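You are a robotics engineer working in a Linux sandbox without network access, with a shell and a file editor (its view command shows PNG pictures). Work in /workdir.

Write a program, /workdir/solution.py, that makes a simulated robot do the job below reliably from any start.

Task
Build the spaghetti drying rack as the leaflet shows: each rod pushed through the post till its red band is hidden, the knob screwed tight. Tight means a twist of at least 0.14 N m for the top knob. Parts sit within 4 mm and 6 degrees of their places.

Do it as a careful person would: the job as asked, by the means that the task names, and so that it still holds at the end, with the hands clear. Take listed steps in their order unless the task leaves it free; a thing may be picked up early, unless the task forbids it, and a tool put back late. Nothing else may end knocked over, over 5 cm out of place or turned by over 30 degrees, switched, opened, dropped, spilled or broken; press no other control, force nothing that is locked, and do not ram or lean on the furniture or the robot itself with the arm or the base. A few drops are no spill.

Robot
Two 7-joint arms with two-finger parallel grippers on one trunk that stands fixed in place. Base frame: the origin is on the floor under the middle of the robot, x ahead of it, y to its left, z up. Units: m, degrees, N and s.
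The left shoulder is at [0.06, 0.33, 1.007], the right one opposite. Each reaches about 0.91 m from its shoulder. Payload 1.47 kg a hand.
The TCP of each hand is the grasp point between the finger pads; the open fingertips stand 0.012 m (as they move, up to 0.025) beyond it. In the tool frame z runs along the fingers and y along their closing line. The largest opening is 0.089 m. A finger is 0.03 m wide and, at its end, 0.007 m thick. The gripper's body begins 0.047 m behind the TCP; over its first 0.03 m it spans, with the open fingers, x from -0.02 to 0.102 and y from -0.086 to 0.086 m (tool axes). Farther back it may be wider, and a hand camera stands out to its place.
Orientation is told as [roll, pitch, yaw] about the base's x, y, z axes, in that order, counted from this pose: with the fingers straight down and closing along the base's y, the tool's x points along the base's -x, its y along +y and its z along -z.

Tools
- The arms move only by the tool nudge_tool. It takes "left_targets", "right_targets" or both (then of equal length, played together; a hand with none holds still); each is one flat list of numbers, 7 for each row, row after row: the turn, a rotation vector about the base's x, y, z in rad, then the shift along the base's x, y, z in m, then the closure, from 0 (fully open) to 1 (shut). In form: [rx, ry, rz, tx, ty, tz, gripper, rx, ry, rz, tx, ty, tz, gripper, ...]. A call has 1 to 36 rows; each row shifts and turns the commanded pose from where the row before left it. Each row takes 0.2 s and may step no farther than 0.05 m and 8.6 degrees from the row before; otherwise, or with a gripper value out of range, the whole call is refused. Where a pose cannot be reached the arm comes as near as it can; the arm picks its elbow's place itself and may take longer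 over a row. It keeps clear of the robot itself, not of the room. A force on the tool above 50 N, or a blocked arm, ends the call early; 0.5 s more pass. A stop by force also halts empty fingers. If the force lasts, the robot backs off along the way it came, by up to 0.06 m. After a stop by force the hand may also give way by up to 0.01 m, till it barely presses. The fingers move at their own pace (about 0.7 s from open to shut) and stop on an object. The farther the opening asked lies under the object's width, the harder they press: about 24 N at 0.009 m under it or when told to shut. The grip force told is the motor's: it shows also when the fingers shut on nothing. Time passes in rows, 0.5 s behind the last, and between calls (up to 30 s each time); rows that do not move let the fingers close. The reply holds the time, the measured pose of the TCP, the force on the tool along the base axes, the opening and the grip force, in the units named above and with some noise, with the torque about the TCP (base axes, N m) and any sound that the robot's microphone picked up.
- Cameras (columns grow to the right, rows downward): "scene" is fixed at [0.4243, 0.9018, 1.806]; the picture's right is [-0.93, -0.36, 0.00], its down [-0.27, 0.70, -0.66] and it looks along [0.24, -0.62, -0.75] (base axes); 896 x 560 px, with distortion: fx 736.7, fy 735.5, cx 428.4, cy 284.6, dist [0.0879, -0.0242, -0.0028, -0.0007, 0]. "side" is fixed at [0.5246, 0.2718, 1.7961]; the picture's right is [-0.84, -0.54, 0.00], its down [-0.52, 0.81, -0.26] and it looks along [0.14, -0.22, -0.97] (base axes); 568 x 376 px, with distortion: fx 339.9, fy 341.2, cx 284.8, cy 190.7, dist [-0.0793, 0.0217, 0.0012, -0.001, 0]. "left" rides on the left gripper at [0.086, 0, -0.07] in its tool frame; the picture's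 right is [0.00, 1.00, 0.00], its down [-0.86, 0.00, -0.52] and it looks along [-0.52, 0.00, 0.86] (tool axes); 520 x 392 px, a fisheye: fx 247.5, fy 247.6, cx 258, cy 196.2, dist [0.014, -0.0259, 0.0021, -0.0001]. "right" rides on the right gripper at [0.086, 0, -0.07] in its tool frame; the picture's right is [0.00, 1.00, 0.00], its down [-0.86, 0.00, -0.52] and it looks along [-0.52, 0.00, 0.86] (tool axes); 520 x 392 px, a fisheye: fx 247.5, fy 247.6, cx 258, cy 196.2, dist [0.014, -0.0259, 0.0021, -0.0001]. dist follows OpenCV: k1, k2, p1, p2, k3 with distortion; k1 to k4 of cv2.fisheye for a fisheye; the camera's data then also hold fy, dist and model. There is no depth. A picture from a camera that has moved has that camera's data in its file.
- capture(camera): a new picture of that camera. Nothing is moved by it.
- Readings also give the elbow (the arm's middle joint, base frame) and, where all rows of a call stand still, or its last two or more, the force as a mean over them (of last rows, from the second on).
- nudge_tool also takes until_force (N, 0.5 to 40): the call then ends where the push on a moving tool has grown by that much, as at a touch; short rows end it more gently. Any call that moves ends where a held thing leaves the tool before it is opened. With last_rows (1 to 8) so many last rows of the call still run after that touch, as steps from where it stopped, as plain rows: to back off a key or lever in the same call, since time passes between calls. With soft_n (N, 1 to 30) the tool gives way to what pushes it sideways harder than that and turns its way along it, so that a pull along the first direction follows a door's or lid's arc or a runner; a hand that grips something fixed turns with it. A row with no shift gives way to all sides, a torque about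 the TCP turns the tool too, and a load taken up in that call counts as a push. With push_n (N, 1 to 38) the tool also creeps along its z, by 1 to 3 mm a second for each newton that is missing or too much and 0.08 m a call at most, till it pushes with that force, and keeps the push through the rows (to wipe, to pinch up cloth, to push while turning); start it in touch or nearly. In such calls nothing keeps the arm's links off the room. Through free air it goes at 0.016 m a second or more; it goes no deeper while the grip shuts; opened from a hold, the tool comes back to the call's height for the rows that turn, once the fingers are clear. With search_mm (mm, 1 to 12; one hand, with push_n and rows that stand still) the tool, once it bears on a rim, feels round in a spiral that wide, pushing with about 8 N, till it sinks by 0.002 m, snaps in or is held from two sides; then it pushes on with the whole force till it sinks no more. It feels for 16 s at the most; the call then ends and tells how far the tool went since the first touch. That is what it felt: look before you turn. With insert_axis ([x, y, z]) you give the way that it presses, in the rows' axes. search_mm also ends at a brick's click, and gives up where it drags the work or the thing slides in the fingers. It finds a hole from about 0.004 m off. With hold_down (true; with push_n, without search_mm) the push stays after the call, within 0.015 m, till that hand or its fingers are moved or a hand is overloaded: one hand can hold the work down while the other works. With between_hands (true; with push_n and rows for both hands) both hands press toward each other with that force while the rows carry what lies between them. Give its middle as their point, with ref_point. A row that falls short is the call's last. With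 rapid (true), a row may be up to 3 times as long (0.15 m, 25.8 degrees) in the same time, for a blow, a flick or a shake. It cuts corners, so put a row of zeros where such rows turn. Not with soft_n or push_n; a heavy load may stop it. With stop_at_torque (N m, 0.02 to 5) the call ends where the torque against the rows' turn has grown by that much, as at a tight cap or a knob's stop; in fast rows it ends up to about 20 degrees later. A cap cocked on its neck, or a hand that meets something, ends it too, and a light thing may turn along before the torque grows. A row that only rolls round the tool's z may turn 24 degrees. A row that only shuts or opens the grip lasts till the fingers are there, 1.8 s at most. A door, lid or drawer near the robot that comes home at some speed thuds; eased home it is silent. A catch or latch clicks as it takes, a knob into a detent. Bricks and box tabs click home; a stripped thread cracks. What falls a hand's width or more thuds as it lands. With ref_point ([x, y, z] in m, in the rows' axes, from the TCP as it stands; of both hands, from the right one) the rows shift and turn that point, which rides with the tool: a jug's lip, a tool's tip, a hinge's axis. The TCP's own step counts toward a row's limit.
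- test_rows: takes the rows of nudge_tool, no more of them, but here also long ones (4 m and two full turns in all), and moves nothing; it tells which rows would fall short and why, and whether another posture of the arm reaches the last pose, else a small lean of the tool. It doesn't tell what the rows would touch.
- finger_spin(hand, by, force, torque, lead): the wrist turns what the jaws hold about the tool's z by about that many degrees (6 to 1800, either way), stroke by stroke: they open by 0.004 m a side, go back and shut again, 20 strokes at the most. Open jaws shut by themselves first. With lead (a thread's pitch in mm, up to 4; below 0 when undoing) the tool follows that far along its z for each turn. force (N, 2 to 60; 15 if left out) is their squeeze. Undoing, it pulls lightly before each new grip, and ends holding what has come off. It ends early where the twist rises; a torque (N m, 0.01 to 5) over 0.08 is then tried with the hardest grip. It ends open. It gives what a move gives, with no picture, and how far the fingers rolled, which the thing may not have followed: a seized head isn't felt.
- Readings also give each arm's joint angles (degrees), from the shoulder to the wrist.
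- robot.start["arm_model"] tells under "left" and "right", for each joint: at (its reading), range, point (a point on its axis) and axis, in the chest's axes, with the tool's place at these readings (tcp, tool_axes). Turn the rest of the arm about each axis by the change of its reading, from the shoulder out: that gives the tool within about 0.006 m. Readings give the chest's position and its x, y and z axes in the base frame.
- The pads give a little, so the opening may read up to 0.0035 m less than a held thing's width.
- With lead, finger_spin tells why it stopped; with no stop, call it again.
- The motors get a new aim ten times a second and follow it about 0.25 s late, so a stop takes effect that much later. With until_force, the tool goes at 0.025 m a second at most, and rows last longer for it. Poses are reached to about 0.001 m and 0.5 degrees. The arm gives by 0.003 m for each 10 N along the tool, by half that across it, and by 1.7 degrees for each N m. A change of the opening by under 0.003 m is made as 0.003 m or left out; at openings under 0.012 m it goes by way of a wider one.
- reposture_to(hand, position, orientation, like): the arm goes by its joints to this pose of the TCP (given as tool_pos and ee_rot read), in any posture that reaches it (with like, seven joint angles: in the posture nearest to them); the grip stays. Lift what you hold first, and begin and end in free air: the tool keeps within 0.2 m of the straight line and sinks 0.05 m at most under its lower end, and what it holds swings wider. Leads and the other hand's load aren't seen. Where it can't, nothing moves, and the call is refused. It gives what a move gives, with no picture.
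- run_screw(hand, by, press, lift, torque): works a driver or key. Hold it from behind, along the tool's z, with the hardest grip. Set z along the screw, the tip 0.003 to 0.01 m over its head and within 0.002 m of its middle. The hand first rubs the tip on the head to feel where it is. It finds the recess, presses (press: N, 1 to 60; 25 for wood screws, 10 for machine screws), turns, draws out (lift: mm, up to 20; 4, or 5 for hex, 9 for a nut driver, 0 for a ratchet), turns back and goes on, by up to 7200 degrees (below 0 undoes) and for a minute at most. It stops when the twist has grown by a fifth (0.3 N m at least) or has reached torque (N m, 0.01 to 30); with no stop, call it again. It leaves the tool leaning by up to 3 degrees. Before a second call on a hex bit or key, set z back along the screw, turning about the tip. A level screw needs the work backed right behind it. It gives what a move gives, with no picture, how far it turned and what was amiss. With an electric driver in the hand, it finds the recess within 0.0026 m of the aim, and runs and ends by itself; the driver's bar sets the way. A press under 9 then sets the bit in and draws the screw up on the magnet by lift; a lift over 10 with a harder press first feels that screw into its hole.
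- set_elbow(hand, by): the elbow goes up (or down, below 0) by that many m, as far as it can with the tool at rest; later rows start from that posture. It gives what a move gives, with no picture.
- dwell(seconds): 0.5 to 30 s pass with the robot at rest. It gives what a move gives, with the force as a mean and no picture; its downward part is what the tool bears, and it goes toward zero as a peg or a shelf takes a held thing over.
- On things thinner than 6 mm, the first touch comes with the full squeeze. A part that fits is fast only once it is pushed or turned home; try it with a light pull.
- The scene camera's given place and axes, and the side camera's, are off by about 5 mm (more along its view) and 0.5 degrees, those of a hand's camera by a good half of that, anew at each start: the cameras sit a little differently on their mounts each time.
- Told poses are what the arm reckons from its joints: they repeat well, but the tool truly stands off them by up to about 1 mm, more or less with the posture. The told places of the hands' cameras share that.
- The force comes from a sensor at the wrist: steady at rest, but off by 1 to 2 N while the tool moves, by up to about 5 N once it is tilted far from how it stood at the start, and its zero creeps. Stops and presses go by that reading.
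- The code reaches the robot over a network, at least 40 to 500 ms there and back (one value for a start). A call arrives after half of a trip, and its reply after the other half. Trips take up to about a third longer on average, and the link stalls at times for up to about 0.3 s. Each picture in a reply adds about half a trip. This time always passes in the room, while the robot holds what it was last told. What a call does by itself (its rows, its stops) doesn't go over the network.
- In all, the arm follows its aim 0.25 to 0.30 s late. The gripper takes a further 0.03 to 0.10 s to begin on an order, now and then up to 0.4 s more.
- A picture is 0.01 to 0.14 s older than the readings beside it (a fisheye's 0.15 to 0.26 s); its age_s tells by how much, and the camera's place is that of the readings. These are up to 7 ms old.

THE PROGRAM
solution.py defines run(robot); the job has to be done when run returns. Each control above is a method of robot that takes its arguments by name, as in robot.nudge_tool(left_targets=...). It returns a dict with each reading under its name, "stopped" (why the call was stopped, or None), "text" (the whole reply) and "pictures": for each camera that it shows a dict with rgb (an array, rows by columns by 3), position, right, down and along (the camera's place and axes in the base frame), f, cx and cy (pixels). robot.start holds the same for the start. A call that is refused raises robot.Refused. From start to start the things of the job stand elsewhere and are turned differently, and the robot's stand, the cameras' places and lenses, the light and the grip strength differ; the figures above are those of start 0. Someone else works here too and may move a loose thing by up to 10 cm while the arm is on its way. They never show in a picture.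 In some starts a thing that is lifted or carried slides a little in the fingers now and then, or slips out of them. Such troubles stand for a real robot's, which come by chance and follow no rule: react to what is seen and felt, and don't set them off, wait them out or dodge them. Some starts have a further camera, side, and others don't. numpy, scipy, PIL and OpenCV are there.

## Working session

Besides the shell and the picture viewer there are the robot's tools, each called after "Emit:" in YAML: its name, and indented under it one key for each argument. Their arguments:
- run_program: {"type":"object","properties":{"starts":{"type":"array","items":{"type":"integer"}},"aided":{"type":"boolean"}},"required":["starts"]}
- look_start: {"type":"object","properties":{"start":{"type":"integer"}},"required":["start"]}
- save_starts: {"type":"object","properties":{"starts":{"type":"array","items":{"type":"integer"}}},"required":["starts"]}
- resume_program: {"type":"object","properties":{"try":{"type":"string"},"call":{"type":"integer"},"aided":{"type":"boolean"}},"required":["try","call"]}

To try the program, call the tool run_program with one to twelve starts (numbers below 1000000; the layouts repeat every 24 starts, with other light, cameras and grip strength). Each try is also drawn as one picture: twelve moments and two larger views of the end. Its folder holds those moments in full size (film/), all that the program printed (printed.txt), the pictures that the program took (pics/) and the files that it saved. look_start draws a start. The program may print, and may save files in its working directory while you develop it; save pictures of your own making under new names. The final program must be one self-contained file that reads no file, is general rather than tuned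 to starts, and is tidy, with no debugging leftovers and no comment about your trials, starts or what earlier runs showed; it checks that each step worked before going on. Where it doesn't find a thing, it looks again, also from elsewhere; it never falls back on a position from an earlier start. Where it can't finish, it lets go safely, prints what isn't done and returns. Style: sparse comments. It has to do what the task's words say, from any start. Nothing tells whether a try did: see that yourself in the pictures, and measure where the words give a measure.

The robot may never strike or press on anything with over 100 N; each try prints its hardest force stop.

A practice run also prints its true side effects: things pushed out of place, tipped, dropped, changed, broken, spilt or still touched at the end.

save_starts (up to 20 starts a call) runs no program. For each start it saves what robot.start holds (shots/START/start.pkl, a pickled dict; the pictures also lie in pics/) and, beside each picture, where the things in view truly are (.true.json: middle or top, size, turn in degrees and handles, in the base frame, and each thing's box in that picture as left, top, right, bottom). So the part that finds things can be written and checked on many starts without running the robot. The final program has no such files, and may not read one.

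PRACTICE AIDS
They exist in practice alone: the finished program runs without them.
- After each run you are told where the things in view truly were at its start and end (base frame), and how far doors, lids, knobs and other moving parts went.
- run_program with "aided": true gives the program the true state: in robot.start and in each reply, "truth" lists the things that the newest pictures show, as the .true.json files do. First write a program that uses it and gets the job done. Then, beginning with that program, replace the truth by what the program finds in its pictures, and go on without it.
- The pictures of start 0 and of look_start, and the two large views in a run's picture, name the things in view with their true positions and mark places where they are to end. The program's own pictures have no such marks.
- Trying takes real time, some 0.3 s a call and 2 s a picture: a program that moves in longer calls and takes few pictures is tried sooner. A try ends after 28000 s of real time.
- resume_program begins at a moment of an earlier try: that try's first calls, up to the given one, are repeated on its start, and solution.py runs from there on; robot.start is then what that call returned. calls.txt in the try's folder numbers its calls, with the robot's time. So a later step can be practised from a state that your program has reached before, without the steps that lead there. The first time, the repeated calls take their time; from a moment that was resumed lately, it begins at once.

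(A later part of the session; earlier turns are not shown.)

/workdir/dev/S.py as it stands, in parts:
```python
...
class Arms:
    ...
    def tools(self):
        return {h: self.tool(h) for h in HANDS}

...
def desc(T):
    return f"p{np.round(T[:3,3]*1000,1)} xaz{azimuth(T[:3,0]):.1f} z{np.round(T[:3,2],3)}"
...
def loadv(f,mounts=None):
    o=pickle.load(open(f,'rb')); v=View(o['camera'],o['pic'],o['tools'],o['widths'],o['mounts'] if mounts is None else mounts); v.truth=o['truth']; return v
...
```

```bash
cd /workdir; cat src/b_shapes.py src/c_fit.py
```

```text
# ---------------------------------------------------------------- part outlines
# An outline holds rows of: point, tangent, direction off the part, and colour weights that fall in that direction.

WOOD, RED, PALE, ANY = (1, 0, -1), (1, -1.4, 0.4), (0.3, 0.5, 0.2), (0, 0, 0)


def outline(points, tangents, outward, colour, keep):
    columns = [np.broadcast_to(np.asarray(c, float), points.shape) for c in (points, tangents, outward, colour)]
    return np.hstack(columns)[keep]


def corner_edge(points, tangents, n1, n2, eye, colour=WOOD, crease=ANY):
    """The visible part of a convex edge between faces with normals n1 and n2."""
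    sight = unit(eye - points)
    f1, f2 = (sight * n1).sum(1), (sight * n2).sum(1)
    front, back = np.maximum(f1, f2), np.minimum(f1, f2)
    keep = (front > 0.12) & ((back < 0.01) | (back > 0.17))
    outward = np.where((back < 0.01)[:, None], np.add(n1, n2), n2)
    return outline(points, tangents, outward, np.where((back < 0.01)[:, None], colour, crease), keep)


def straight_edge(a, b, n1, n2, eye, n, **colours):
    a, b = np.asarray(a, float), np.asarray(b, float)
    return corner_edge(np.linspace(a, b, n + 2)[1:-1], unit(b - a), n1, n2, eye, **colours)


def circle(r, z, n):
    t = np.arange(n) * 2 * np.pi / n
    radial = np.c_[np.cos(t), np.sin(t), 0 * t]
    return radial * r + z * EZ, np.cross(EZ, radial), radial


def rim(r, z, side, eye, n, **colours):
    points, tangents, radial = circle(r, z, n)
    return corner_edge(points, tangents, side * EZ, radial, eye, **colours)


def flanks(r, heights, eye, colour=WOOD):
    half = np.degrees(np.arccos(min(r / max(norm(eye[:2]), 1e-9), 1)))
    sides = [bearing(azimuth(eye) + s * half) for s in (-1, 1)]
    keep = np.full(len(heights), half > 30)
    return np.vstack([outline(r * side + np.outer(heights, EZ), EZ, side, colour, keep) for side in sides])


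def mortise(x, y, z, eye):
    dark = dict(colour=PALE, crease=PALE)
    edges = []
    for s in (-1, 1):
        edges.append(straight_edge((s * x, -y, z), (s * x, y, z), EZ, -s * EX, eye, 8, **dark))
        edges.append(straight_edge((-x, s * y, z), (x, s * y, z), EZ, -s * EY, eye, 8, **dark))
    return np.vstack(edges)


def bar_edges(inner, eye):
    x, y, z = FOOT_L / 2, FOOT_W / 2, FOOT_H
    edges = []
    for s in (-1, 1):
        edges.append(straight_edge((s * x, -y, z), (s * x, y, z), EZ, s * EX, eye, 10, crease=PALE))
        for t in (-1, 1):
            edges.append(straight_edge((s * inner, t * y, z), (s * x, t * y, z), EZ, t * EY, eye, 16, crease=PALE))
            edges.append(straight_edge((s * x, t * y, 0.006), (s * x, t * y, z), s * EX, t * EY, eye, 3))
    return np.vstack(edges)


def box(centre, half, pose=np.eye(4)):
    return pose @ frame(centre), np.asarray(half, float)


def round_bar(r, z0, z1):
    return [box((0, 0, (z0 + z1) / 2), (0.82 * r, 0.5 * r, (z1 - z0) / 2), turn(EZ, a)) for a in (0, 60, 120)]


class LowerFoot:
    """Origin under its middle, x along it."""
    name, colour, axis, middle = 'lower foot', WOOD, EX, FOOT_H / 2
    rests, grips = FOOT_H / 2, (0.041, 0.049)
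    solids = [box((s * 0.077, 0, 0.014), (0.052, 0.022, 0.013)) for s in (-1, 1)]

    def edges(self, eye):
        x, y, z = NOTCH_W / 2, FOOT_W / 2, FOOT_H / 2
        edges = [bar_edges(x, eye), mortise(MORTISE_L / 2, MORTISE_W / 2, z, eye)]
        for s in (-1, 1):
            edges.append(straight_edge((s * x, -y, 2 * z), (s * x, y, 2 * z), EZ, -s * EX, eye, 10,
                                       colour=PALE, crease=PALE))
            if eye[1] * s < y:
                edges.append(straight_edge((-x, s * y, z), (x, s * y, z), EZ, s * EY, eye, 8))
        return np.vstack(edges)


class UpperFoot:
    name, colour, axis, middle = 'upper foot', WOOD, EX, FOOT_H / 2
    rests, grips = FOOT_H / 2, (0.041, 0.049)
    solids = [box((0, 0, 0.014), (0.129, 0.022, 0.013))]

    def edges(self, eye):
        return np.vstack([bar_edges(0.0, eye), mortise(MORTISE_W / 2, MORTISE_L / 2, FOOT_H, eye)])


class Cross:
    """Both feet joined, in the lower foot's frame."""
    name, colour, axis, middle = 'feet', WOOD, EX, FOOT_H / 2
    rests, grips = FOOT_H / 2, (0.041, 0.049)
    solids = [box((0, 0, 0.014), (0.129, 0.022, 0.013), turn(EZ, a)) for a in (0, 90)]

    def edges(self, eye):
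        across = turn(EZ, 90)
        return np.vstack([bar_edges(FOOT_W / 2, eye), moved(bar_edges(FOOT_W / 2, apply(inv(across), eye)), across),
                          mortise(MORTISE_L / 2, MORTISE_W / 2, FOOT_H, eye)])


class Post:
    """Origin at the shoulder, z towards the stud, x along the tenon; rods tells how far each rod is off centre."""
    name, colour, axis, middle = 'post', WOOD, EZ, 0.134
    rests, grips = POST_R, (0.031, 0.039)

    def __init__(self, rods=(), seated=False):
        self.rods, self.filled, self.seated = list(rods), len(rods), seated
        self.solids = round_bar(POST_R, 0.001, POST_H - 0.001) + [box((0, 0, POST_H + 0.006), (0.002, 0.002, 0.006))]
        if seated:
            self.solids += [box(off * EZ, (0.007, 0.006, ROD_L / 2), hole_frame(k)) for k, off in enumerate(rods)]
        else:
            self.solids.append(box((0, 0, -0.013), (0.01, 0.006, 0.0125)))

    def edges(self, eye):
        edges = [flanks(POST_R, np.linspace(0.008, POST_H - 0.004, 44), eye), rim(POST_R, POST_H, 1, eye, 28)]
        t = np.arange(16) * np.pi / 8
        x, y = HOLE_R * np.cos(t), HOLE_R * np.sin(t)
        mouth = np.c_[x, y, np.sqrt(POST_R ** 2 - x ** 2)]
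        tangents = unit(np.roll(mouth, -1, 0) - np.roll(mouth, 1, 0))
        normals = unit(mouth * (1, 0, 1))
        for k in range(self.filled, RODS):
            pose = hole_frame(k)
            if pose[:3, 2] @ eye < 0:
                pose = pose @ turn(EY, 180)
            facing = (unit(apply(inv(pose), eye) - mouth) * normals).sum(1) > 0.3
            edges.append(moved(outline(mouth, tangents, (0, 0, POST_R) - mouth, PALE, facing), pose))
        if not self.seated:
            edges.append(rim(POST_R, 0, -1, eye, 28))
            x, y, z = TENON_L / 2, TENON_W / 2, 0.0005 - TENON_H
            for s in (-1, 1):
                edges.append(straight_edge((-x, s * (y - 0.0005), z), (x, s * (y - 0.0005), z), -EZ, s * EY, eye, 8))
                edges.append(straight_edge((s * (x - 0.0005), -y, z), (s * (x - 0.0005), y, z), -EZ, s * EX, eye, 5))
                edges += [straight_edge((s * x, t * y, z), (s * x, t * y, 0), s * EX, t * EY, eye, 8) for t in (-1, 1)]
        return np.vstack(edges)


class Rod:
    """Origin in its middle, z along it."""
    name, colour, axis, middle = 'rod', WOOD, EZ, 0.0
    rests, grips = ROD_R, (0.008, 0.014)
    solids = round_bar(ROD_R, 0.002 - ROD_L / 2, ROD_L / 2 - 0.002)

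    def edges(self, eye):
        heights = np.linspace(0.02, ROD_L / 2 - 0.004, 18)
        edges = [flanks(ROD_R, np.r_[-heights, heights], eye), flanks(ROD_R, np.linspace(-0.01, 0.01, 4), eye, RED)]
        for s in (-1, 1):
            points, tangents, radial = circle(ROD_R, s * BAND_L / 2, 24)
            edges.append(outline(points, tangents, s * EZ, RED, (unit(eye - points) * radial).sum(1) > 0.3))
            edges.append(self.end(s, eye))
        return np.vstack(edges)

    @staticmethod
    def end(s, eye):
        """The silhouette of a chamfered end."""
        sight = unit(eye - s * ROD_L / 2 * EZ)
        cone = abs(sight[2]) < 0.7
        points, tangents, radial = circle(ROD_R - 0.0017 * cone, s * (ROD_L / 2 - 0.0017 * (not cone)), 24)
        lean = radial @ unit(sight * (1, 1, 0))
        return outline(points, tangents, s * EZ, WOOD, (lean if s * sight[2] < 0 else -lean) > 0.6)


class Knob:
    """Origin at the bore's mouth, z towards the head."""
    name, colour, axis, middle = 'knob', RED, EZ, KNOB_H / 2
    rests, grips = KNOB_R, (0.022, 0.04)
    solids = round_bar(0.0125, 0.001, KNOB_H - 0.001) + round_bar(KNOB_R, 0.02, 0.031)

    def edges(self, eye):
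        profile = np.array([(0, 0)] + KNOB_PROFILE + [(0, KNOB_H)])
        runs = unit(np.diff(profile, axis=0))
        points, tangents, radial = circle(BORE_R, 0, 12)
        edges = [outline(points, tangents, -radial, RED, unit(eye - points)[:, 2] < -0.4)]
        for (r, z), (r2, z2), before, after in zip(profile[1:], profile[2:], runs, runs[1:]):
            if before[0] * after[1] > before[1] * after[0]:
                points, tangents, radial = circle(r, z, 40)
                n1, n2 = (run[1] * radial - run[0] * EZ for run in (before, after))
                f1, f2 = ((unit(eye - points) * n).sum(1) for n in (n1, n2))
                edges.append(outline(points, tangents, n1 + n2, RED, f1 * f2 < 0))
            level = (r + after[0] * (eye[2] - z) / max(after[1], 1e-9)) / max(norm(eye[:2]), 1e-9)
            for s in (-1, 1) * bool(abs(level) < 0.9):
                side = bearing(azimuth(eye) + s * np.degrees(np.arccos(level)))
                points = np.linspace(r * side + z * EZ, r2 * side + z2 * EZ, int((z2 - z) / 0.002) + 2)[1:-1]
                edges.append(outline(points, after[0] * side + after[1] * EZ, side, RED, slice(None)))
        return np.vstack(edges)


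class Stub:
    """The end of a round part: origin on its end face, z out of that."""
    solids = []

    def __init__(self, radius, length, colour):
        self.radius, self.length, self.colour = radius, length, colour

    def edges(self, eye):
        points, tangents, radial = circle(self.radius, 0, 48)
        sight = unit(eye - points)
        end, side = sight[:, 2], (sight * radial).sum(1)
        return np.vstack([flanks(self.radius, np.linspace(-self.length, -0.002, 16), eye, self.colour),
                          outline(points, tangents, radial + EZ, self.colour, (end * side < 0) & (abs(side) > 0.3)),
                          outline(points, tangents, radial, ANY, np.minimum(end, side) > 0.17)])


def moved(edges, pose):
    rot = pose[:3, :3].T
    return np.hstack([apply(pose, edges[:, :3]), edges[:, 3:6] @ rot, edges[:, 6:9] @ rot, edges[:, 9:]])


def placed(pose, solids):
    return [(pose @ at, half) for at, half in solids]


HAND_CAMERA = box((0.07, 0, -0.1), (0.034, 0.024, 0.053))


def gripper_solids(width):
    tip, y = tip_reach(width), width / 2
    solids = [box((0, 0, -0.108), (0.03, 0.053, 0.061)), box((0, 0, -0.2), (0.045, 0.045, 0.11))]
    for s in (-1, 1):
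        solids += [box((0, s * (y + 0.0035), tip - 0.02), (0.015, 0.0035, 0.02)),
                   box((0, s * (y + 0.005), tip - 0.03), (0.015, 0.005, 0.012)),
                   box((0, s * (y + 0.009), tip - 0.048), (0.015, 0.009, 0.009)),
                   box((0, s * (y + 0.013), tip - 0.064), (0.015, 0.015, 0.011)),
                   box((0, s * (y / 2 + 0.025), tip - 0.085), (0.017, y / 2 + 0.018, 0.012))]
    return solids


def gap(first, second):
    """A lower bound on the distance between two sets of boxes."""
    if not len(first) or not len(second):
        return np.inf
    a, b = np.broadcast_arrays(np.array([s[0] for s in first])[:, None], np.array([s[0] for s in second]))
    half_a, half_b = np.array([s[1] for s in first])[:, None, :, None], np.array([s[1] for s in second])[:, :, None]
    u, v = a[..., :3, :3], b[..., :3, :3]
    crosses = np.cross(u.swapaxes(2, 3)[:, :, :, None], v.swapaxes(2, 3)[:, :, None]).reshape(*a.shape[:2], 9, 3)
    axes = np.concatenate([u.swapaxes(2, 3), v.swapaxes(2, 3), unit(crosses)], 2)
    return float((abs(axes @ (b - a)[..., :3, 3:]) - abs(axes @ u) @ half_a - abs(axes @ v) @ half_b).max(2).min())


def first_hit(points, eye, solids):
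    """Where the line of sight to each point meets a box: under 1 before the point, over 1 behind it."""
    if not len(solids) or not len(points):
        return np.full(len(points), np.inf)
    poses, halves = np.array([s[0] for s in solids]), np.array([s[1] for s in solids])[:, None]
    origin = (eye - poses[:, :3, 3])[:, None] @ poses[:, :3, :3]
    sight = (points - eye) @ poses[:, :3, :3] + 1e-12
    a, b = (-halves - origin) / sight, (halves - origin) / sight
    enter, leave = np.minimum(a, b).max(2), np.maximum(a, b).min(2)
    return np.where((enter < leave) & (leave > 0), enter, np.inf).min(0)


def hidden(points, eye, solids):
    return first_hit(points, eye, solids) < 0.995

# ---------------------------------------------------------------- pictures and model fitting

class Body:
    """A shape with its pose: in the base frame, or in the tool frame of the hand that holds it."""

    def __init__(self, shape, pose, hand=None):
        self.shape, self.pose, self.hand = shape, pose, hand
        self.score = 0.0

    def world(self, tools):
        return self.pose if self.hand is None else tools[self.hand] @ self.pose

    def solids(self, tools):
        return placed(self.world(tools), self.shape.solids)

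    def pivot(self):
        """The frame, on the body, in which fits move it: its own, or the pads' if it is held."""
        return np.eye(4) if self.hand is None else inv(self.pose) @ shift(z=0.018)

    @property
    def at(self):
        return self.pose[:3, 3]

    @property
    def middle(self):
        return apply(self.pose, (0, 0, self.shape.middle))

    @property
    def axis(self):
        return self.pose[:3, :3] @ self.shape.axis


def solids_of(bodies, tools):
    return [solid for body in bodies for solid in body.solids(tools)]


class View:
    def __init__(self, camera, picture, tools, widths, mounts):
        self.camera, self.tools, self.widths, self.mounts = camera, tools, widths, mounts
        self.rgb = np.ascontiguousarray(picture['rgb'][..., :3])
        self.focal = np.array([picture['f'], picture.get('fy', picture['f'])])
        self.centre = np.array([picture['cx'], picture['cy']])
        self.dist = np.r_[picture.get('dist', []), np.zeros(5)]
        self.fisheye = picture.get('model') == 'fisheye'
        axes = np.array([picture['right'], picture['down'], picture['along']]).T
        self.told = frame(picture['position'], Rotation.from_matrix(axes).as_matrix())
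        self.solids = [(at, half + 0.002) for h in tools
                       for at, half in placed(tools[h], gripper_solids(widths[h]) + [HAND_CAMERA] * (h != camera))]
        self.image = self.rgb.astype(np.float32) * np.float32(170 / max(np.percentile(self.rgb[..., 0], 92), 60))

    @property
    def pose(self):
        return self.told @ twist(self.mounts.get(self.camera, np.zeros(6)))

    def lens(self, points):
        x, y, z = np.moveaxis(points, -1, 0)
        k = self.dist
        if self.fisheye:
            r = np.maximum(np.hypot(x, y), 1e-9)
            t = np.arctan2(r, z)
            t2 = np.minimum(t * t, 2.0)
            s = t * (1 + t2 * (k[0] + t2 * (k[1] + t2 * (k[2] + t2 * k[3])))) / r
            u, v = x * s, y * s
        else:
            x, y = x / np.maximum(z, 1e-3), y / np.maximum(z, 1e-3)
            r2 = np.minimum(x * x + y * y, 2.0)
            s = 1 + r2 * (k[0] + r2 * (k[1] + r2 * k[4]))
            u = x * s + 2 * k[2] * x * y + k[3] * (r2 + 2 * x * x)
            v = y * s + k[2] * (r2 + 2 * y * y) + 2 * k[3] * x * y
        return np.stack([u, v], -1) * self.focal + self.centre

    def project(self, points):
        return self.lens(apply(inv(self.pose), points))

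    def inside(self, px, margin=4):
        size = np.array(self.rgb.shape[1::-1])
        ok = ((px > margin) & (px < size - 1 - margin)).all(-1)
        return ok & (norm(px - self.centre, axis=-1) < 0.49 * size[0] - margin) if self.fisheye else ok

    def sample(self, px):
        px = px.astype(np.float32)
        return cv2.remap(self.image, px[..., 0], px[..., 1], cv2.INTER_CUBIC, borderMode=cv2.BORDER_REPLICATE)

    def edge_offsets(self, px, normal, colour, reach):
        """Offset along each normal to the best edge of the expected kind, and that edge's strength."""
        span = np.ceil(reach.max()) + 2
        s = np.arange(-span, span + 0.01, 0.5)
        line = px[:, None] + s[:, None] * normal[:, None]
        along = normal[:, None, ::-1] * (-1, 1)
        profile = sum(self.sample(line + o * along) for o in (-1, 0, 1)) / 3
        slope, s = profile[:, 3:] - profile[:, :-3], (s[3:] + s[:-3]) / 2
        size = norm(slope, axis=2)
        falls = (slope * colour[:, None]).sum(2) <= -0.04 * size * norm(colour, axis=1)[:, None]
        peaks = (size[:, 1:-1] >= size[:, 2:]) & (size[:, 1:-1] >= size[:, :-2]) & falls[:, 1:-1]
        far = abs(s[1:-1]) / reach[:, None]
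        merit = np.sqrt(size[:, 1:-1]) * peaks * np.exp(-0.5 * far ** 2) * (far < 1.4)
        rows, best = np.arange(len(px)), merit.argmax(1) + 1
        a, b, c = size[rows, best - 1], size[rows, best], size[rows, best + 1]
        offset = s[best] + np.clip(0.25 * (a - c) / np.minimum(a - 2 * b + c, -1e-6), -0.25, 0.25)
        return offset, b * (merit.max(1) > 0)


def trace(view, body, scene):
    """The body's visible edges: points in the camera's frame, colours, normals in the picture, slopes, worths."""
    world, camera = body.world(view.tools), view.pose
    local, eye = inv(camera) @ world, camera[:3, 3]
    edges = body.shape.edges(inv(local)[:3, 3])
    edges = edges[view.inside(view.lens(apply(local, edges[:, :3])))]
    points = apply(world, edges[:, :3])
    alike = first_hit(points, eye, solids_of([b for b in scene if b.shape.colour == body.shape.colour], view.tools))
    unlike = view.solids + solids_of([b for b in scene if b.shape.colour != body.shape.colour], view.tools)
    visible = (alike > 0.995) & ~hidden(points, eye, unlike)
    edges = edges[visible]
    faint = np.isfinite(alike[visible]) & (edges[:, 9:] == body.shape.colour).all(1)
    edges[faint, 9:] = ANY
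    seen = moved(edges, local)
    px = view.lens(seen[:, :3])
    slopes = np.stack([(view.lens(seen[:, :3] + 1e-5 * e) - px) / 1e-5 for e in np.eye(3)], -1)
    normal = unit(np.einsum('nij,nj->ni', slopes, seen[:, 3:6]))[:, ::-1] * (-1, 1)
    normal *= np.where(np.einsum('ni,nij,nj->n', normal, slopes, seen[:, 6:9]) < 0, -1, 1)[:, None]
    gradient = np.einsum('ni,nij->nj', normal, slopes)
    return seen[:, :3], edges[:, 9:], normal, gradient, np.where(faint, 0.25, 1.0)


def measure(view, body, scene, reach):
    """For the body's visible edges: pixel errors, search ranges, strengths, worths, and slopes for twists."""
    points, colour, normal, gradient, worth = trace(view, body, scene)
    if not len(points):
        return *np.zeros((4, 0)), *np.zeros((2, 0, 6))
    ranges = np.clip(np.hypot(reach * 1e-3 * norm(gradient, axis=1), 1.3), 0, 24)
    offset, strength = view.edge_offsets(view.lens(points), normal, colour, ranges)
    pivot = inv(view.pose) @ body.world(view.tools) @ body.pivot()
    own = gradient @ pivot[:3, :3]
    return (offset, ranges, np.clip((strength - 5) / 15, 0, 1), worth,
            np.hstack([own, np.cross(apply(inv(pivot), points), own)]),
            -np.hstack([gradient, np.cross(points, gradient)]))


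def slide(views, body, shifts, others=()):
    """Moves the body by the one of these shifts, in its own axes, at which its edges show best."""
    merit = np.zeros(len(shifts))
    for view in views:
        points, colour, normal, *_ = trace(view, body, [body] + [b for b in others if b is not body])
        if len(points):
            px = view.lens(points + (shifts @ (inv(view.pose) @ body.world(view.tools))[:3, :3].T)[:, None])
            fall = ((view.sample(px - 1.5 * normal) - view.sample(px + 1.5 * normal)) * colour).sum(2)
            merit += np.tanh(fall / 40).sum(1)
    body.pose = body.pose @ frame(shifts[merit.argmax()])
    return merit.max()


def along(axis, span, step=0.002):
    return np.outer(np.arange(-span, span + step / 2, step), axis)


def give(mm, degrees):
    """How far a fit may move a body along and about its own axes."""
    return np.r_[np.broadcast_to(mm, 3) * 1e-3, np.radians(np.broadcast_to(degrees, 3))]


MOUNT_GIVE = give(3, 0.35)


def fit(views, bodies, gives, others=(), reach=4.0, calibrate=()):
    """Fits the bodies' poses, and the mounts of the cameras named, to edges up to reach mm away."""
    sigma = np.concatenate(list(gives) + [MOUNT_GIVE] * len(calibrate))
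    scene, mounts = list(bodies) + [b for b in others if b not in bodies], views[0].mounts
    state = np.concatenate([np.zeros(6 * len(bodies))] + [mounts[c] for c in calibrate])
    for reach in (reach, 0.7 * reach, 0.45 * reach, min(0.25 * reach, 1.5), 0.6):
        found = []
        for i, body in enumerate(bodies):
            for view in views:
                *numbers, own, camera = measure(view, body, scene, reach)
                rows = np.zeros((len(own), len(sigma) // 6, 6))
                rows[:, i] = own
                if view.camera in calibrate:
                    rows[:, len(bodies) + calibrate.index(view.camera)] = camera
                found.append((*numbers, np.full(len(own), i), rows.reshape(len(own), len(sigma))))
        error, ranges, strength, worth, owner, slopes = map(np.concatenate, zip(*found))
        change = np.zeros(len(sigma))
        for scale in (1.0, 0.7, 0.5, 0.35, 0.35):
            w = strength * worth / (1 + ((error - slopes @ change) / (scale * ranges)) ** 2) ** 2
            information = slopes.T @ (w[:, None] * slopes) + np.diag(sigma ** -2.0)
            change = np.linalg.solve(information, slopes.T @ (w * error) - state / sigma ** 2)
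        state = state + change
        for body, step in zip(bodies, change.reshape(-1, 6)):
            body.pose = body.pose @ body.pivot() @ twist(step) @ inv(body.pivot())
        mounts.update(zip(calibrate, state.reshape(-1, 6)[len(bodies):]))
    good = worth * np.sqrt(strength) * np.exp(-0.5 * ((error - slopes @ change) / (0.6 * ranges)) ** 2)
    for i, body in enumerate(bodies):
        body.score = float(good[owner == i].sum() / max(worth[owner == i].sum(), 20))
```

```bash
cd /workdir; sed -n 268,296p src/g_job.py; cat dev/short.sh; cat dev/tr.sh; cat dev/pv.py; cat dev/rods.py; ls runs | tail -40 | tr '\n' ' '
```

```text
    def over_post(self, heading, height):
        return hand_at(self.post_top() + height * EZ, heading)

    def hold_post(self, heading):
        """Takes the post by its top, with the camera towards heading."""
        self.grip(LEFT, 0.06)
        if norm(self.aim[LEFT][:3, 3] - self.over_post(0, 0)[:3, 3]) > 0.02:
            self.travel(LEFT, self.over_post(heading, 0.05))
            self.fit_rack([self.look(LEFT)], reach=5)
        self.go(LEFT, self.over_post(heading, 0.008), speed=0.08)
        self.fit_rack([self.look(LEFT)])
        self.go(LEFT, self.over_post(heading, 0.008), speed=0.05)
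        if not Post.grips[0] < self.grip(LEFT) < Post.grips[1]:
            raise Failed('the fingers missed the post')

    def spin_rack(self, degrees):
        """Turns the hand that holds the post, and sees how far the rack followed."""
        top, start = self.post_top(), self.aim[LEFT]
        turns = [turn(EZ, a, top) for a in np.linspace(0, degrees, int(abs(degrees) / 3) + 2)[1:]]
        if not self.play(LEFT, [t @ start for t in turns + turns[-1:] * 2]):
            raise Failed('the rack does not turn')
        views, lags = [self.look(LEFT)], np.sign(degrees) * np.arange(0, min(abs(degrees) + 3, 29), 4)
        for body, centre, other in ((self.post, top, self.base), (self.base, self.base.at, self.post)):
            tries = [Body(body.shape, turn(EZ, degrees - lag, centre) @ body.pose) for lag in lags]
            for trial in tries:
                fit(views, [trial], [SEATED_POST if body is self.post else STANDING_FOOT], [other], reach=4)
            body.pose = best_of(tries).pose
        self.fit_rack(views)

#!/bin/sh
# short.sh folder from to [width]
sed -n "$2,$3p" runs/$1/log.txt | sed -e 's/mm \[/ [/g' -e 's/deg / /g' -e 's/  */ /g' -e 's/\[ /[/g' -e 's/ \]/]/g' -e 's/-0\. /0 /g' -e 's/-0\.\]/0]/g' -e 's/0\. /0 /g' -e 's/0\.\]/0]/g' -e 's/, /,/g' -e 's/; the commanded pose is now the measured one//' | cut -c1-${4:-170}
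#!/bin/sh
# tr.sh run [width]: trouble lines of a batch
for d in runs/$1_*; do echo "== $d $(tail -1 $d/log.txt)"; grep -nE "^Trouble|^Clearing|^Looking|Error|\[call|draw_near|rise|band -?[1-9]" $d/log.txt | sed -e 's/; the commanded pose is now the measured one//' -e 's/approached as far as the arm can//' -e 's/(1 is at the shoulder)//' -e 's/nudge_tool //' | cut -c1-${2:-150} | head -${3:-14}; done
import sys,pickle,cv2,numpy as np
ims=[]
for a in sys.argv[2:]:
    r,n=a.split(':'); o=pickle.load(open(f'/workdir/runs/{r}/v{int(n):03d}.pkl','rb')); im=o['pic']['rgb'][...,2::-1]
    w=int(sys.argv[1]); im=cv2.resize(np.ascontiguousarray(im),(w,w*392//520),interpolation=cv2.INTER_AREA); cv2.putText(im,a[-7:]+' '+o['camera'],(4,14),0,.45,(0,255,255)); ims.append(im)
cv2.imwrite('/workdir/dev/v/a.png',np.hstack(ims))
import sys,glob,pickle,numpy as np
for d in sys.argv[1:]:
    print('==',d); last={}
    for f in sorted(glob.glob(d+'/v*.pkl')):
        o=pickle.load(open(f,'rb')); T=[t for t in o['truth'] or [] if 'centre' in t]
        p=[t for t in T if t['name']=='rack post']
        if not p or p[0]['centre'][2]<0.89: continue
        c=np.array(p[0]['centre']); ch=[]
        for t in T:
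            if t['name']=='drying rod' and t['centre'][2]>0.85 and np.hypot(*(np.array(t['centre'])-c)[:2])<0.0125+0.02*bool(last.get(round((t['centre'][2]-.866)/.021)) is not None):
                k=round((t['centre'][2]-.866)/.021); y=np.radians(p[0]['yaw']-80+20*k)
                off=(np.array(t['centre'])-c)[:2]@[np.cos(y),np.sin(y)]*1e3
                if k not in last or abs(off-last[k])>1.9: last[k]=off; ch.append(f'r{k+1}:{off:.0f}')
        if ch: print(f[-8:-4],*ch,end='; ')
    print()
017_start19 017_start21 017_start23 017_start5 017_start7 017_start8 018_start19 018_start21 018_start5 018_start8 019_start46 020_start46 021_start46 022_start48 022_start49 022_start50 022_start51 022_start53 022_start55 022_start56 022_start58 022_start61 022_start66 022_start67 022_start70 023_start51 024_start72 024_start73 024_start77 024_start79 024_start80 024_start82 024_start85 024_start87 024_start89 024_start90 024_start91 024_start92 025_start72 026_start72 
```

```bash
cd /workdir; sh dev/short.sh 024_start87 240 300 190
```

```text
 feel right 30 went 28.1 True F[1.2 -0.3 0.5]
 v152 hold rod 0.75 moved [0.3 0 -0.1] [-0.1 -0.5 0] err [-1,-1,-1] w0.0117
 v153 hold rod 0.94 moved [-0.9 -0.7 -0.5] [0 0.6 0.1] err [0,-1,0] w0.0117
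 v153 rack 0.94 [-0.5 -0.6 0] [0 0 -0.1] err [0,0,-1]; 0.72 [0.2 0.1 -0.6] [-0.2 0.1 0.3] err [-1,-1,-2]; tilt 0.4
 v154 hold rod 0.91 moved [-0.2 -0.1 -0.2] [0 0.1 0] err [0,-1,-1] w0.0117
 v154 rack 0.93 [0 0.1 0] [0 0 0.1] err [0,0,-1]; 0.71 [-0.1 0.2 0] [0 0 -0.2] err [0,-1,-2]; tilt 0.4
 feel right 16 went 16.2 False F[0.6 0 -0.6]
 feel right 120 went 118.7 False F[0.9 0 -0.4]
 v155 hold rod 0.78 moved [0 -0.1 0] [0.1 -0.1 0] err [0,-1,0] w0.0117
 v155 rack 0.84 [0.9 0 0] [0 0 0.4] err [-1,0,-1]; 0.89 [-0.7 -0.3 -0.1] [0 0 -0.1] err [0,-1,-2]; tilt 0.4
 feel right 18 went 18.7 False F[0.7 0.1 -0.6]
 v157 rack 0.93 [-0.5 0.2 0] [0 0 -0.4] err [0,0,-1]; 0.91 [-0.3 -0.4 -0.2] [0 0.1 0.9] err [-1,0,-3]; tilt 0.3
 band 0
STEP rod 8 951.3 call 500
 v158 rack 0.88 [-0.5 0 0] [0 0 0.2] err [-1,0,-1]; 0.82 [0.2 -0.1 0.2] [0.2 0 -0.7] err [-1,0,-2]; tilt 0.1
 v159 rack 0.87 [0 0 0] [0 0 0.2] err [0,0,-1]; 0.89 [-0.1 -0.1 0.1] [0 0 -0.5] err [-1,0,-2]; tilt 0.1
 spin -31 -> -22; hand 85
 v160 refit rod 0.96 [0 -2.2 0.9] [0.2 0.1 0] err [0,0,0]
 v161 refit rod 0.90 [0 0.1 0.1] [0 0 0] err [0,0,0]
 feel right 30 went 26.4 True F[1. 0 -0.1]
 [call 517 nudge_tool t977.5] stopped in row 5 (right hand): the held thing left the tool 
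Trouble with rod 8: the right hand did not arrive (stopped in row 5 (right hand): the held thing left the tool).
 v164 rack 0.71 [-1.1 0.1 -0.1] [0 0 0.1] err [1,0,-1]; 0.62 [-0.8 0.4 -0.2] [0 0.1 0.2] err [1,0,-1]; tilt 0.2
 band 0
 knob_at 0.83 mid [0.545 0.571 0.756] axis [-0.03 -0.03 1.]
 knob_at 0.37 mid [0.738 -0.282 0.772] axis [0.98 0.2 -0.02]
 v164 survey [('fee',0.71,[1,0,-1]),('pos',0.62,[1,0,-1]),('rod',0.67,[0,0,1]),('kno',0.85,[1,3,-5])] rods 2
STEP rod 8 994.0 call 527
 v165 rack 0.86 [0.9 -0.2 0] [0 0 -0.3] err [0,0,-1]; 0.91 [0.4 -0.4 0] [-0.1 0 0.1] err [0,0,-1]; tilt 0.1
 v166 rack 0.93 [0.2 0.2 0] [0 0 0.2] err [0,0,-1]; 0.87 [0.5 -0.3 -0.2] [-0.1 -0.1 -0.5] err [0,0,-2]; tilt 0.1
 v167 refit rod 0.85 [4.8 -2.5 1.8] [1.1 -0.3 0] err [-5,-2,6]
 v168 refit rod 0.94 [0 -5.9 4.3] [-1.1 0 0] err [-1,-1,0]
 feel right 30 went 0.3 True F[0.3 -0.2 0.2]
Trouble with rod 8: the fingers met something above the rod.
Clearing the hands: no free way for the right hand.
 v175 rack 0.80 [-0.2 -0.1 0.2] [0 0 0] err [0,0,-1]; 0.66 [-0.3 -0.5 0.4] [0 0 0] err [0,0,-1]; tilt 0.1
 band 0
 knob_at 0.85 mid [0.545 0.569 0.759] axis [-0.01 -0.06 1.]
 knob_at 0.32 mid [0.74 -0.286 0.767] axis [-1. -0.09 0.02]
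 v175 survey [('fee',0.8,[0,0,-1]),('pos',0.66,[0,0,-1]),('rod',0.73,[0,0,0]),('rod',0.36,[-5,7,9]),('rod',0.63,[-1,-1,1]),('kno',0.85,[0,-1,1])] rods 3
STEP rod 8 1098.2 call 559
 v176 rack 0.85 [0.5 0 0] [0 0 -0.3] err [-1,0,-1]; 0.92 [0.4 0 -0.1] [0 0 0.7] err [-1,0,-1]; tilt 0.1
 v177 rack 0.89 [-0.2 -0.2 0] [0 0 0.2] err [0,0,-1]; 0.87 [0.2 0.1 -0.1] [0 0 -0.1] err [-1,0,-1]; tilt 0.1
 v178 refit rod 0.21 [1.3 0.6 -0.2] [-0.2 -0.7 0] err [-5,9,10]
Trouble with rod 8: the rod is not where it was.
 [call 570 nudge_tool t1128.2] ['heard: thud']
 [call 582 nudge_tool t1150.5] ['heard: thud,thud,thud,thud']
 v185 rack 0.11 [0.8 -3.2 0] [0 0 -1.] err [389,318,688]; 0.15 [-0.3 0.5 0.5] [-0.5 0 -0.8] err [868,-297,859]; tilt 0.6
 v185 rack 0.10 [1. -3.3 0] [0 0 -1.1] err [388,318,688]; 0.15 [-0.8 0.7 0.3] [-0.5 0.1 -1.] err [869,-297,859]; tilt 0.5
 band -29
 knob_at 0.77 mid [0.544 0.57 0.758] axis [0.01 -0.07 1.]
 v185 survey [('fee',0.1,[391,315,688]),('pos',0.15,[868,-296,858]),('rod',0.76,[0,0,0]),('rod',0.69,[-1,0,0]),('rod',0.69,[-1,0,0]),('kno',0.77,[-1,0,0])] rods 3
STEP rod 8 1164.8 call 589
 v186 rack 0.02 [0.2 -0.1 0] [0 0 0.4] err [390,315,688]; 0.16 [0.2 0 -0.1] [0 0.3 0.1] err [867,-296,858]; tilt 0.3
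Trouble with rod 8: the rack is not where it was.
 v193 rack 0.08 [0.1 -3.1 0] [0 0 -1.3] err [389,318,688]; 0.16 [-0.6 -0.3 0.5] [0 -0.6 -0.3] err [869,-295,859]; tilt 0.4
 v193 rack 0.07 [1.3 -2.9 0] [0 0 -0.7] err [388,317,688]; 0.16 [-0.5 -0.3 0.6] [0 -0.4 -0.2] err [869,-295,859]; tilt 0.4
 band -30
 knob_at 0.86 mid [0.544 0.569 0.758] axis [-0.01 -0.06 1.]
 v193 survey [('fee',0.07,[390,315,688]),('pos',0.16,[867,-296,858]),('rod',0.77,[0,0,0]),('rod',0.7,[-1,-1,0]),('rod',0.71,[-1,-1,0]),('kno',0.86,[-1,-1,0])] rods 3
STEP rod 8 1214.1 call 609
```

```bash
cd /workdir; grep -n "STEP\|Trouble\|Looking" runs/024_start73/log.txt | tail -22 | cut -c1-150; n=$(grep -n "STEP tightening" runs/024_start73/log.txt | head -1 | cut -d: -f1); sh dev/short.sh 024_start73 $n $((n+30)) 170
```

```text
339:Trouble with centring the rods up to rod 9: the rack is not where it was.
344:STEP centring the rods up to rod 9 1437.3 call 692
349:Trouble with centring the rods up to rod 9: the rack is not where it was.
354:STEP the knob 1497.0 call 718
385:STEP tightening the knob 1577.6 call 766
393:STEP centring the rods up to rod 9 1755.2 call 786
398:Trouble with centring the rods up to rod 9: the rack is not where it was.
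402:STEP centring the rods up to rod 9 1789.2 call 803
407:Trouble with centring the rods up to rod 9: the rack is not where it was.
410:STEP the knob 1840.1 call 826
411:Trouble with the knob: the knob is not in sight.
414:STEP the knob 1878.2 call 843
415:Trouble with the knob: the knob is not in sight.
418:STEP the knob 1915.2 call 860
419:Trouble with the knob: the knob is not in sight.
424:STEP the knob 1987.0 call 881
425:Trouble with the knob: the knob is not in sight.
428:STEP the knob 2024.3 call 898
429:Trouble with the knob: the knob is not in sight.
432:STEP the knob 2060.4 call 915
433:Trouble with the knob: the knob is not in sight.
438:STEP the knob 2131.5 call 936
STEP tightening the knob 1577.6 call 766
 v243 rack 0.90 [-0.5 0 0.3] [0 0 0.1] err [0,-1,0]; 0.81 [-0.6 -0.2 -0.1] [-0.1 0.2 0.1] err [0,-1,-1]; tilt 0.3
 v244 rack 0.95 [0.2 0.2 0] [0 0 0.1] err [0,-1,0]; 0.86 [-0.1 0.3 0] [0.1 0 0.1] err [0,-1,-1]; tilt 0.4
 [call 775 finger_spin t1631.5] ['fingers rolled: 720.0','strokes: 5']
 [call 777 finger_spin t1684.1] ['fingers rolled: 720.0','strokes: 5']
 [call 779 finger_spin t1745.5] the twist at the wrist rose to the torque asked for ['fingers rolled: 673.0','strokes: 6','stopped: the twist at the wrist rose to the tor
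 v246 rack 0.89 [-0.2 0.1 0.1] [0 0 -0.6] err [0,-1,0]; 0.59 [-0.3 -0.4 0.2] [0.4 -0.3 -0.6] err [0,1,-1]; tilt 0.8
 stud right [3.6 5.1 11.4]
STEP centring the rods up to rod 9 1755.2 call 786
 v249 rack 0.90 [-0.6 -0.5 0] [0 0 0.1] err [0,0,0]; 0.54 [-0.2 0.1 0] [-0.1 -0.2 0.1] err [1,0,-1]; tilt 0.8
 v247 rods 1.4 0.1 -0.1 0.9 1.6 0.7 2.2 1.1 -0.4
 v249 rack 0.64 [0.6 1.2 0] [0 0 0.6] err [0,-2,0]; 0.20 [-0.2 0.8 0.1] [-0.7 -0.3 0] err [2,-2,-1]; tilt 0.9
 offs [0 0 0 0 0 0 0 0 0] true [2.0,-0.2,0.1,1.7,1.7,0.9,1.6,-0.3,-2.0]
Trouble with centring the rods up to rod 9: the rack is not where it was.
 v252 rack 0.73 [-0.9 -1.1 0] [0 0 -0.5] err [0,-1,0]; 0.54 [-0.6 -0.5 -0.4] [0.4 0.8 0.1] err [0,-1,-1]; tilt 0.3
 knob_at 0.28 mid [1.104 -0.007 0.758] axis [0.8 0.59 -0.08]
 v252 survey [('fee',0.73,[0,-1,0]),('pos',0.54,[0,-1,-1])] rods 0
STEP centring the rods up to rod 9 1789.2 call 803
 v255 rack 0.89 [0.5 -0.2 0] [0 0 -0.4] err [0,0,0]; 0.58 [0.1 -0.3 0.1] [0.1 0 -0.4] err [0,0,-1]; tilt 0.4
 v253 rods 1.6 0.3 -0.1 0.6 1.1 -0.1 1.7 -1.1 -1.1
 v255 rack 0.72 [0.2 1.5 0] [0 0 0.8] err [0,-2,0]; 0.38 [-0.1 0.1 -0.1] [-0.2 -0.3 0] err [1,-1,-1]; tilt 0.4
 offs [0 0 0 0 0 0 0 0 0] true [2.2,-0.0,0.0,1.4,1.3,0.4,1.3,-0.3,-1.5]
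Trouble with centring the rods up to rod 9: the rack is not where it was.
 v262 rack 0.79 [-0.8 -1.4 -0.3] [0 0 -0.3] err [1,-1,0]; 0.58 [0.1 0.6 -0.4] [0.2 0.3 0.4] err [0,-1,-2]; tilt 0.3
 v262 survey [('fee',0.79,[1,-1,0]),('pos',0.58,[0,-1,-2])] rods 0
STEP the knob 1840.1 call 826
Trouble with the knob: the knob is not in sight.
 v269 rack 0.77 [-0.1 0.4 0.1] [0 0 -0.2] err [1,-1,0]; 0.53 [-0.1 -0.2 0.8] [-0.2 -0.1 -0.2] err [1,-2,-1]; tilt 0.1
 v269 survey [('fee',0.77,[1,-1,0]),('pos',0.53,[1,-2,-1])] rods 0
STEP the knob 1878.2 call 843
Trouble with the knob: the knob is not in sight.
```

```bash
cd /workdir; sed -n '536,584p' runs/024_start87/calls.txt | cut -c1-120; ls runs/024_start87 | grep -v pkl | head; cd dev; python3 -c "
from S import *
for n in (167,168,169,170,171,172,173,174,175,176,177,178,179,180,181,182,183):
    v=loadv(f'../runs/024_start87/v{n:03d}.pkl'); T={t['name']:t['centre'] for t in v.truth if 'centre' in t and t['name'] in('rack post',)}
    print(n,v.camera,desc(v.tools['right']),'|',desc(v.tools['left']),T)
"
```

```text
536 760.5 s nudge_tool
537 761.4 s nudge_tool
538 761.6 s capture
539 763.3 s nudge_tool
540 763.5 s capture
541 764.9 s nudge_tool
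542 767.6 s nudge_tool
543 768.7 s nudge_tool
544 770.6 s nudge_tool
545 770.8 s capture
546 771.1 s test_rows
547 775.0 s nudge_tool
548 775.2 s capture
549 777.3 s nudge_tool
550 777.5 s capture
551 779.0 s nudge_tool
552 780.4 s nudge_tool
553 782.8 s nudge_tool
554 788.2 s nudge_tool
555 788.4 s capture
556 790.1 s nudge_tool
557 791.2 s nudge_tool
558 793.3 s nudge_tool
559 793.7 s capture
560 794.0 s capture
561 795.8 s nudge_tool
562 796.0 s test_rows
563 799.7 s nudge_tool
564 802.2 s nudge_tool
565 802.4 s capture
566 802.9 s test_rows
567 806.0 s nudge_tool
568 806.9 s nudge_tool
569 807.1 s capture
570 808.8 s nudge_tool
571 809.0 s capture
572 810.4 s nudge_tool
573 813.2 s nudge_tool
574 814.3 s nudge_tool
575 816.2 s nudge_tool
576 816.4 s capture
577 816.8 s test_rows
578 820.6 s nudge_tool
579 820.9 s capture
580 822.7 s nudge_tool
581 822.9 s capture
582 824.4 s nudge_tool
583 825.9 s nudge_tool
584 828.1 s nudge_tool
calls.txt
film
film.png
log.txt
pics
printed.txt
solution.py
167 right p[584.5  10.9 847.9] xaz19.9 z[ 0.796  0.29  -0.531] | p[ 564.6  163.8 1059.9] xaz80.2 z[-0.001  0.002 -1.   ] {'rack post': [0.565, 0.164, 0.904]}
168 right p[585.2  16.7 806.9] xaz19.7 z[ 0.784  0.283 -0.552] | p[ 564.6  163.8 1059.9] xaz80.2 z[-0.001  0.002 -1.   ] {'rack post': [0.565, 0.164, 0.904]}
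169 left p[541.2   0.5 826. ] xaz19.8 z[ 0.797  0.285 -0.533] | p[ 470.6  330.1 1071. ] xaz-9.7 z[ 0.661 -0.115 -0.742] {'rack post': [0.565, 0.164, 0.903]}
170 right p[541.2   0.5 826. ] xaz19.8 z[ 0.797  0.285 -0.533] | p[ 470.6  330.1 1071. ] xaz-9.7 z[ 0.661 -0.115 -0.742] {'rack post': [0.565, 0.164, 0.903]}
171 scene p[541.2   0.5 826. ] xaz19.8 z[ 0.797  0.285 -0.533] | p[ 470.6  330.1 1071. ] xaz-9.7 z[ 0.661 -0.115 -0.742] {'rack post': [0.565, 0.164, 0.903]}
172 left p[541.2   0.5 826. ] xaz19.8 z[ 0.797  0.285 -0.533] | p[647.8 376.  952. ] xaz-54.9 z[ 0.149 -0.209 -0.966] {'rack post': [0.565, 0.164, 0.903]}
173 left p[541.2   0.4 826. ] xaz19.8 z[ 0.797  0.285 -0.533] | p[542.4 426.3 881.3] xaz-35.5 z[ 0.626 -0.438 -0.645] {'rack post': [0.565, 0.164, 0.903]}
174 right p[ 647.6 -253.2  950.8] xaz-55.1 z[ 0.147 -0.211 -0.966] | p[ 470.4  329.8 1070.2] xaz-9.9 z[ 0.659 -0.115 -0.743] {'rack post': [0.565, 0.164, 0.903]}
175 right p[ 647.9 -346.6  950.2] xaz55.0 z[ 0.146  0.212 -0.966] | p[ 470.4  329.8 1070.2] xaz-10.0 z[ 0.659 -0.116 -0.743] {'rack post': [0.565, 0.164, 0.903]}
176 left p[ 470.4 -300.2 1069.5] xaz10.0 z[ 0.658  0.121 -0.743] | p[ 565.2  163.4 1103.5] xaz79.4 z[-0.001  0.002 -1.   ] {'rack post': [0.565, 0.164, 0.903]}
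177 left p[ 470.4 -300.2 1069.5] xaz10.0 z[ 0.658  0.121 -0.743] | p[ 565.   163.6 1061.1] xaz79.4 z[-0.001  0.002 -1.   ] {'rack post': [0.565, 0.164, 0.903]}
178 right p[564.2  32.6 858.7] xaz13.2 z[ 0.769  0.182 -0.613] | p[ 565.   163.6 1061.2] xaz79.4 z[-0.001  0.002 -1.   ] {'rack post': [0.565, 0.164, 0.903]}
179 left p[ 470.4 -299.6 1070.6] xaz10.2 z[ 0.659  0.117 -0.743] | p[ 469.6  329.9 1070.7] xaz-10.2 z[ 0.661 -0.121 -0.741] {'rack post': [0.574, 0.326, 0.832]}
180 right p[ 470.4 -299.6 1070.6] xaz10.2 z[ 0.659  0.117 -0.743] | p[ 469.6  329.9 1070.7] xaz-10.2 z[ 0.661 -0.121 -0.741] {'rack post': [0.574, 0.326, 0.832]}
181 scene p[ 470.4 -299.6 1070.6] xaz10.2 z[ 0.659  0.117 -0.743] | p[ 469.6  329.9 1070.7] xaz-10.2 z[ 0.661 -0.121 -0.741] {'rack post': [0.574, 0.326, 0.832]}
182 left p[ 470.4 -299.7 1070.6] xaz10.1 z[ 0.659  0.116 -0.743] | p[646.8 376.2 952.2] xaz-54.9 z[ 0.146 -0.22  -0.965] {'rack post': [0.574, 0.326, 0.832]}
183 left p[ 470.4 -299.5 1070.6] xaz10.2 z[ 0.659  0.115 -0.743] | p[542.  426.6 880.9] xaz-35.2 z[ 0.628 -0.443 -0.64 ] {'rack post': [-0.304, 0.433, 0.071]}
```

```bash
cd /workdir; awk '$2>1105 && $2<1152' runs/024_start87/calls.txt | cut -c1-60 | tr '\n' ';'; python3 dev/pv.py 400 024_start87:178 024_start87:179 024_start87:181
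```

```text
917 1107.7 s nudge_tool;918 1108.0 s test_rows;919 1113.2 s nudge_tool;920 1113.4 s capture;921 1115.5 s nudge_tool;922 1115.7 s capture;923 1117.1 s nudge_tool;924 1118.9 s nudge_tool;925 1119.1 s test_rows;926 1122.8 s nudge_tool;927 1123.7 s nudge_tool;928 1123.9 s capture;929 1124.2 s test_rows;930 1128.2 s nudge_tool;931 1128.4 s test_rows;932 1131.7 s nudge_tool;933 1133.2 s nudge_tool;934 1134.7 s nudge_tool;935 1134.9 s test_rows;936 1136.8 s nudge_tool;937 1137.0 s test_rows;938 1141.7 s nudge_tool;939 1143.0 s nudge_tool;940 1143.2 s capture;941 1143.5 s capture;942 1143.9 s capture;943 1144.2 s test_rows;944 1147.3 s nudge_tool;945 1147.5 s capture;946 1147.8 s test_rows;947 1150.5 s nudge_tool;948 1150.7 s capture;949 1151.0 s test_rows;
```

View /workdir/dev/v/a.png

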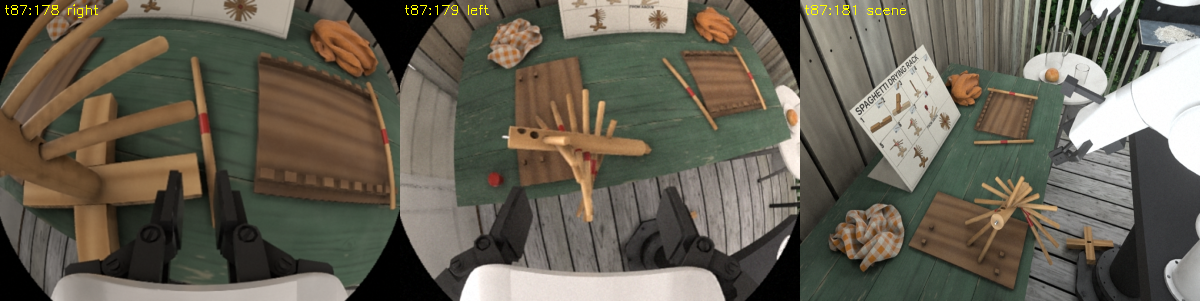

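```bash
cd /workdir; grep -n "STEP\|Trouble\|Looking\|Clearing\|\[call" runs/024_start79/log.txt | cut -c1-170 | grep -v "STEP rod" | tail -32; sh dev/short.sh 024_start79 372 386 170
```

```text
528:  [call 950 nudge_tool t2015.4]  ['stops so far: 3, the hardest at 56 N']
529:  [call 951 nudge_tool t2016.5]  ['stops so far: 3, the hardest at 56 N']
530:  [call 952 nudge_tool t2020.3]  ['stops so far: 3, the hardest at 56 N']
531:  [call 953 nudge_tool t2021.7]  ['stops so far: 3, the hardest at 56 N']
532:  [call 954 nudge_tool t2024.9]  ['stops so far: 3, the hardest at 56 N']
533:  [call 956 nudge_tool t2028.4]  ['stops so far: 3, the hardest at 56 N']
534:  [call 958 nudge_tool t2033.5]  ['stops so far: 3, the hardest at 56 N']
537:Trouble with centring the rods up to rod 9: the rack is not where it was.
538:  [call 960 nudge_tool t2035.4]  ['stops so far: 3, the hardest at 56 N']
539:  [call 961 nudge_tool t2036.4]  ['stops so far: 3, the hardest at 56 N']
540:  [call 962 nudge_tool t2040.0]  ['stops so far: 3, the hardest at 56 N']
541:  [call 963 nudge_tool t2040.9]  ['stops so far: 3, the hardest at 56 N']
544:STEP centring the rods up to rod 9 2040.9 call 966
545:  [call 967 nudge_tool t2047.3]  ['stops so far: 3, the hardest at 56 N']
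546:  [call 969 nudge_tool t2050.8]  ['stops so far: 3, the hardest at 56 N']
547:  [call 971 nudge_tool t2055.9]  ['stops so far: 3, the hardest at 56 N']
550:Trouble with centring the rods up to rod 9: the rack is not where it was.
551:  [call 973 nudge_tool t2057.8]  ['stops so far: 3, the hardest at 56 N']
552:  [call 974 nudge_tool t2058.8]  ['stops so far: 3, the hardest at 56 N']
553:  [call 975 nudge_tool t2062.3]  ['stops so far: 3, the hardest at 56 N']
554:  [call 976 nudge_tool t2063.3]  ['stops so far: 3, the hardest at 56 N']
555:  [call 980 nudge_tool t2067.2]  ['stops so far: 3, the hardest at 56 N']
556:  [call 982 nudge_tool t2071.3]  ['stops so far: 3, the hardest at 56 N']
557:  [call 984 nudge_tool t2075.0]  ['stops so far: 3, the hardest at 56 N']
558:  [call 985 nudge_tool t2077.8]  ['stops so far: 3, the hardest at 56 N']
559:  [call 987 nudge_tool t2082.1]  ['stops so far: 3, the hardest at 56 N']
560:  [call 989 nudge_tool t2086.3]  ['stops so far: 3, the hardest at 56 N']
563:STEP None 2086.3 call 989
564:  [call 990 nudge_tool t2093.6]  ['stops so far: 3, the hardest at 56 N']
565:  [call 991 nudge_tool t2094.6]  ['stops so far: 3, the hardest at 56 N']
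566:  [call 992 nudge_tool t2096.1]  ['stops so far: 3, the hardest at 56 N']
567:  [call 993 nudge_tool t2097.1]  ['stops so far: 3, the hardest at 56 N']
 v243 hold knob 0.73 moved [-0.1 -0.3 -0.4] [0.3 -0.4 0] err [0,-1,-1] w0.034
 v243 rack 0.82 [0.1 -0.5 -0.1] [0 0 0] err [0,0,-1]; 0.85 [0.2 -0.2 0] [-0.2 -0.2 0] err [0,-1,-3]; tilt 0.3
 stud left [0.3 0.3 6.]
 stud right [0.2 0.5 5.4]
STEP tightening the knob 1464.7 call 777
 v245 rack 0.88 [0.3 0.9 -0.3] [0 0 -0.2] err [0,1,-2]; 0.84 [0.9 0.1 0.3] [0.3 -0.1 -0.2] err [1,0,-2]; tilt 0.2
 [call 782 nudge_tool t1471.4] stopped in row 7 (right hand): the force on the tool passed its limit at 54 N (the readings are from after the stop) ['stops so far: 1,the 
Trouble with tightening the knob: the right hand did not arrive (stopped in row 7 (right hand): the force on the tool passed its limit at 54 N (the readings are from afte
 [call 783 nudge_tool t1476.0] ['stops so far: 1,the hardest at 54 N']
 [call 784 nudge_tool t1477.1] ['stops so far: 1,the hardest at 54 N']
 [call 785 nudge_tool t1482.4] ['stops so far: 1,the hardest at 54 N']
 [call 786 nudge_tool t1483.5] ['stops so far: 1,the hardest at 54 N']
 v248 rack 0.73 [-0.4 -0.9 -0.1] [0 0 -0.1] err [0,0,-2]; 0.54 [-1.2 -1. -0.7] [-0.7 0.2 -0.1] err [1,0,-3]; tilt 0.6
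 v248 survey [('fee',0.73,[0,0,-2]),('pos',0.54,[1,0,-3]),('kno',0.69,[2,5,-14])] rods 0
STEP tightening the knob 1483.5 call 789
```

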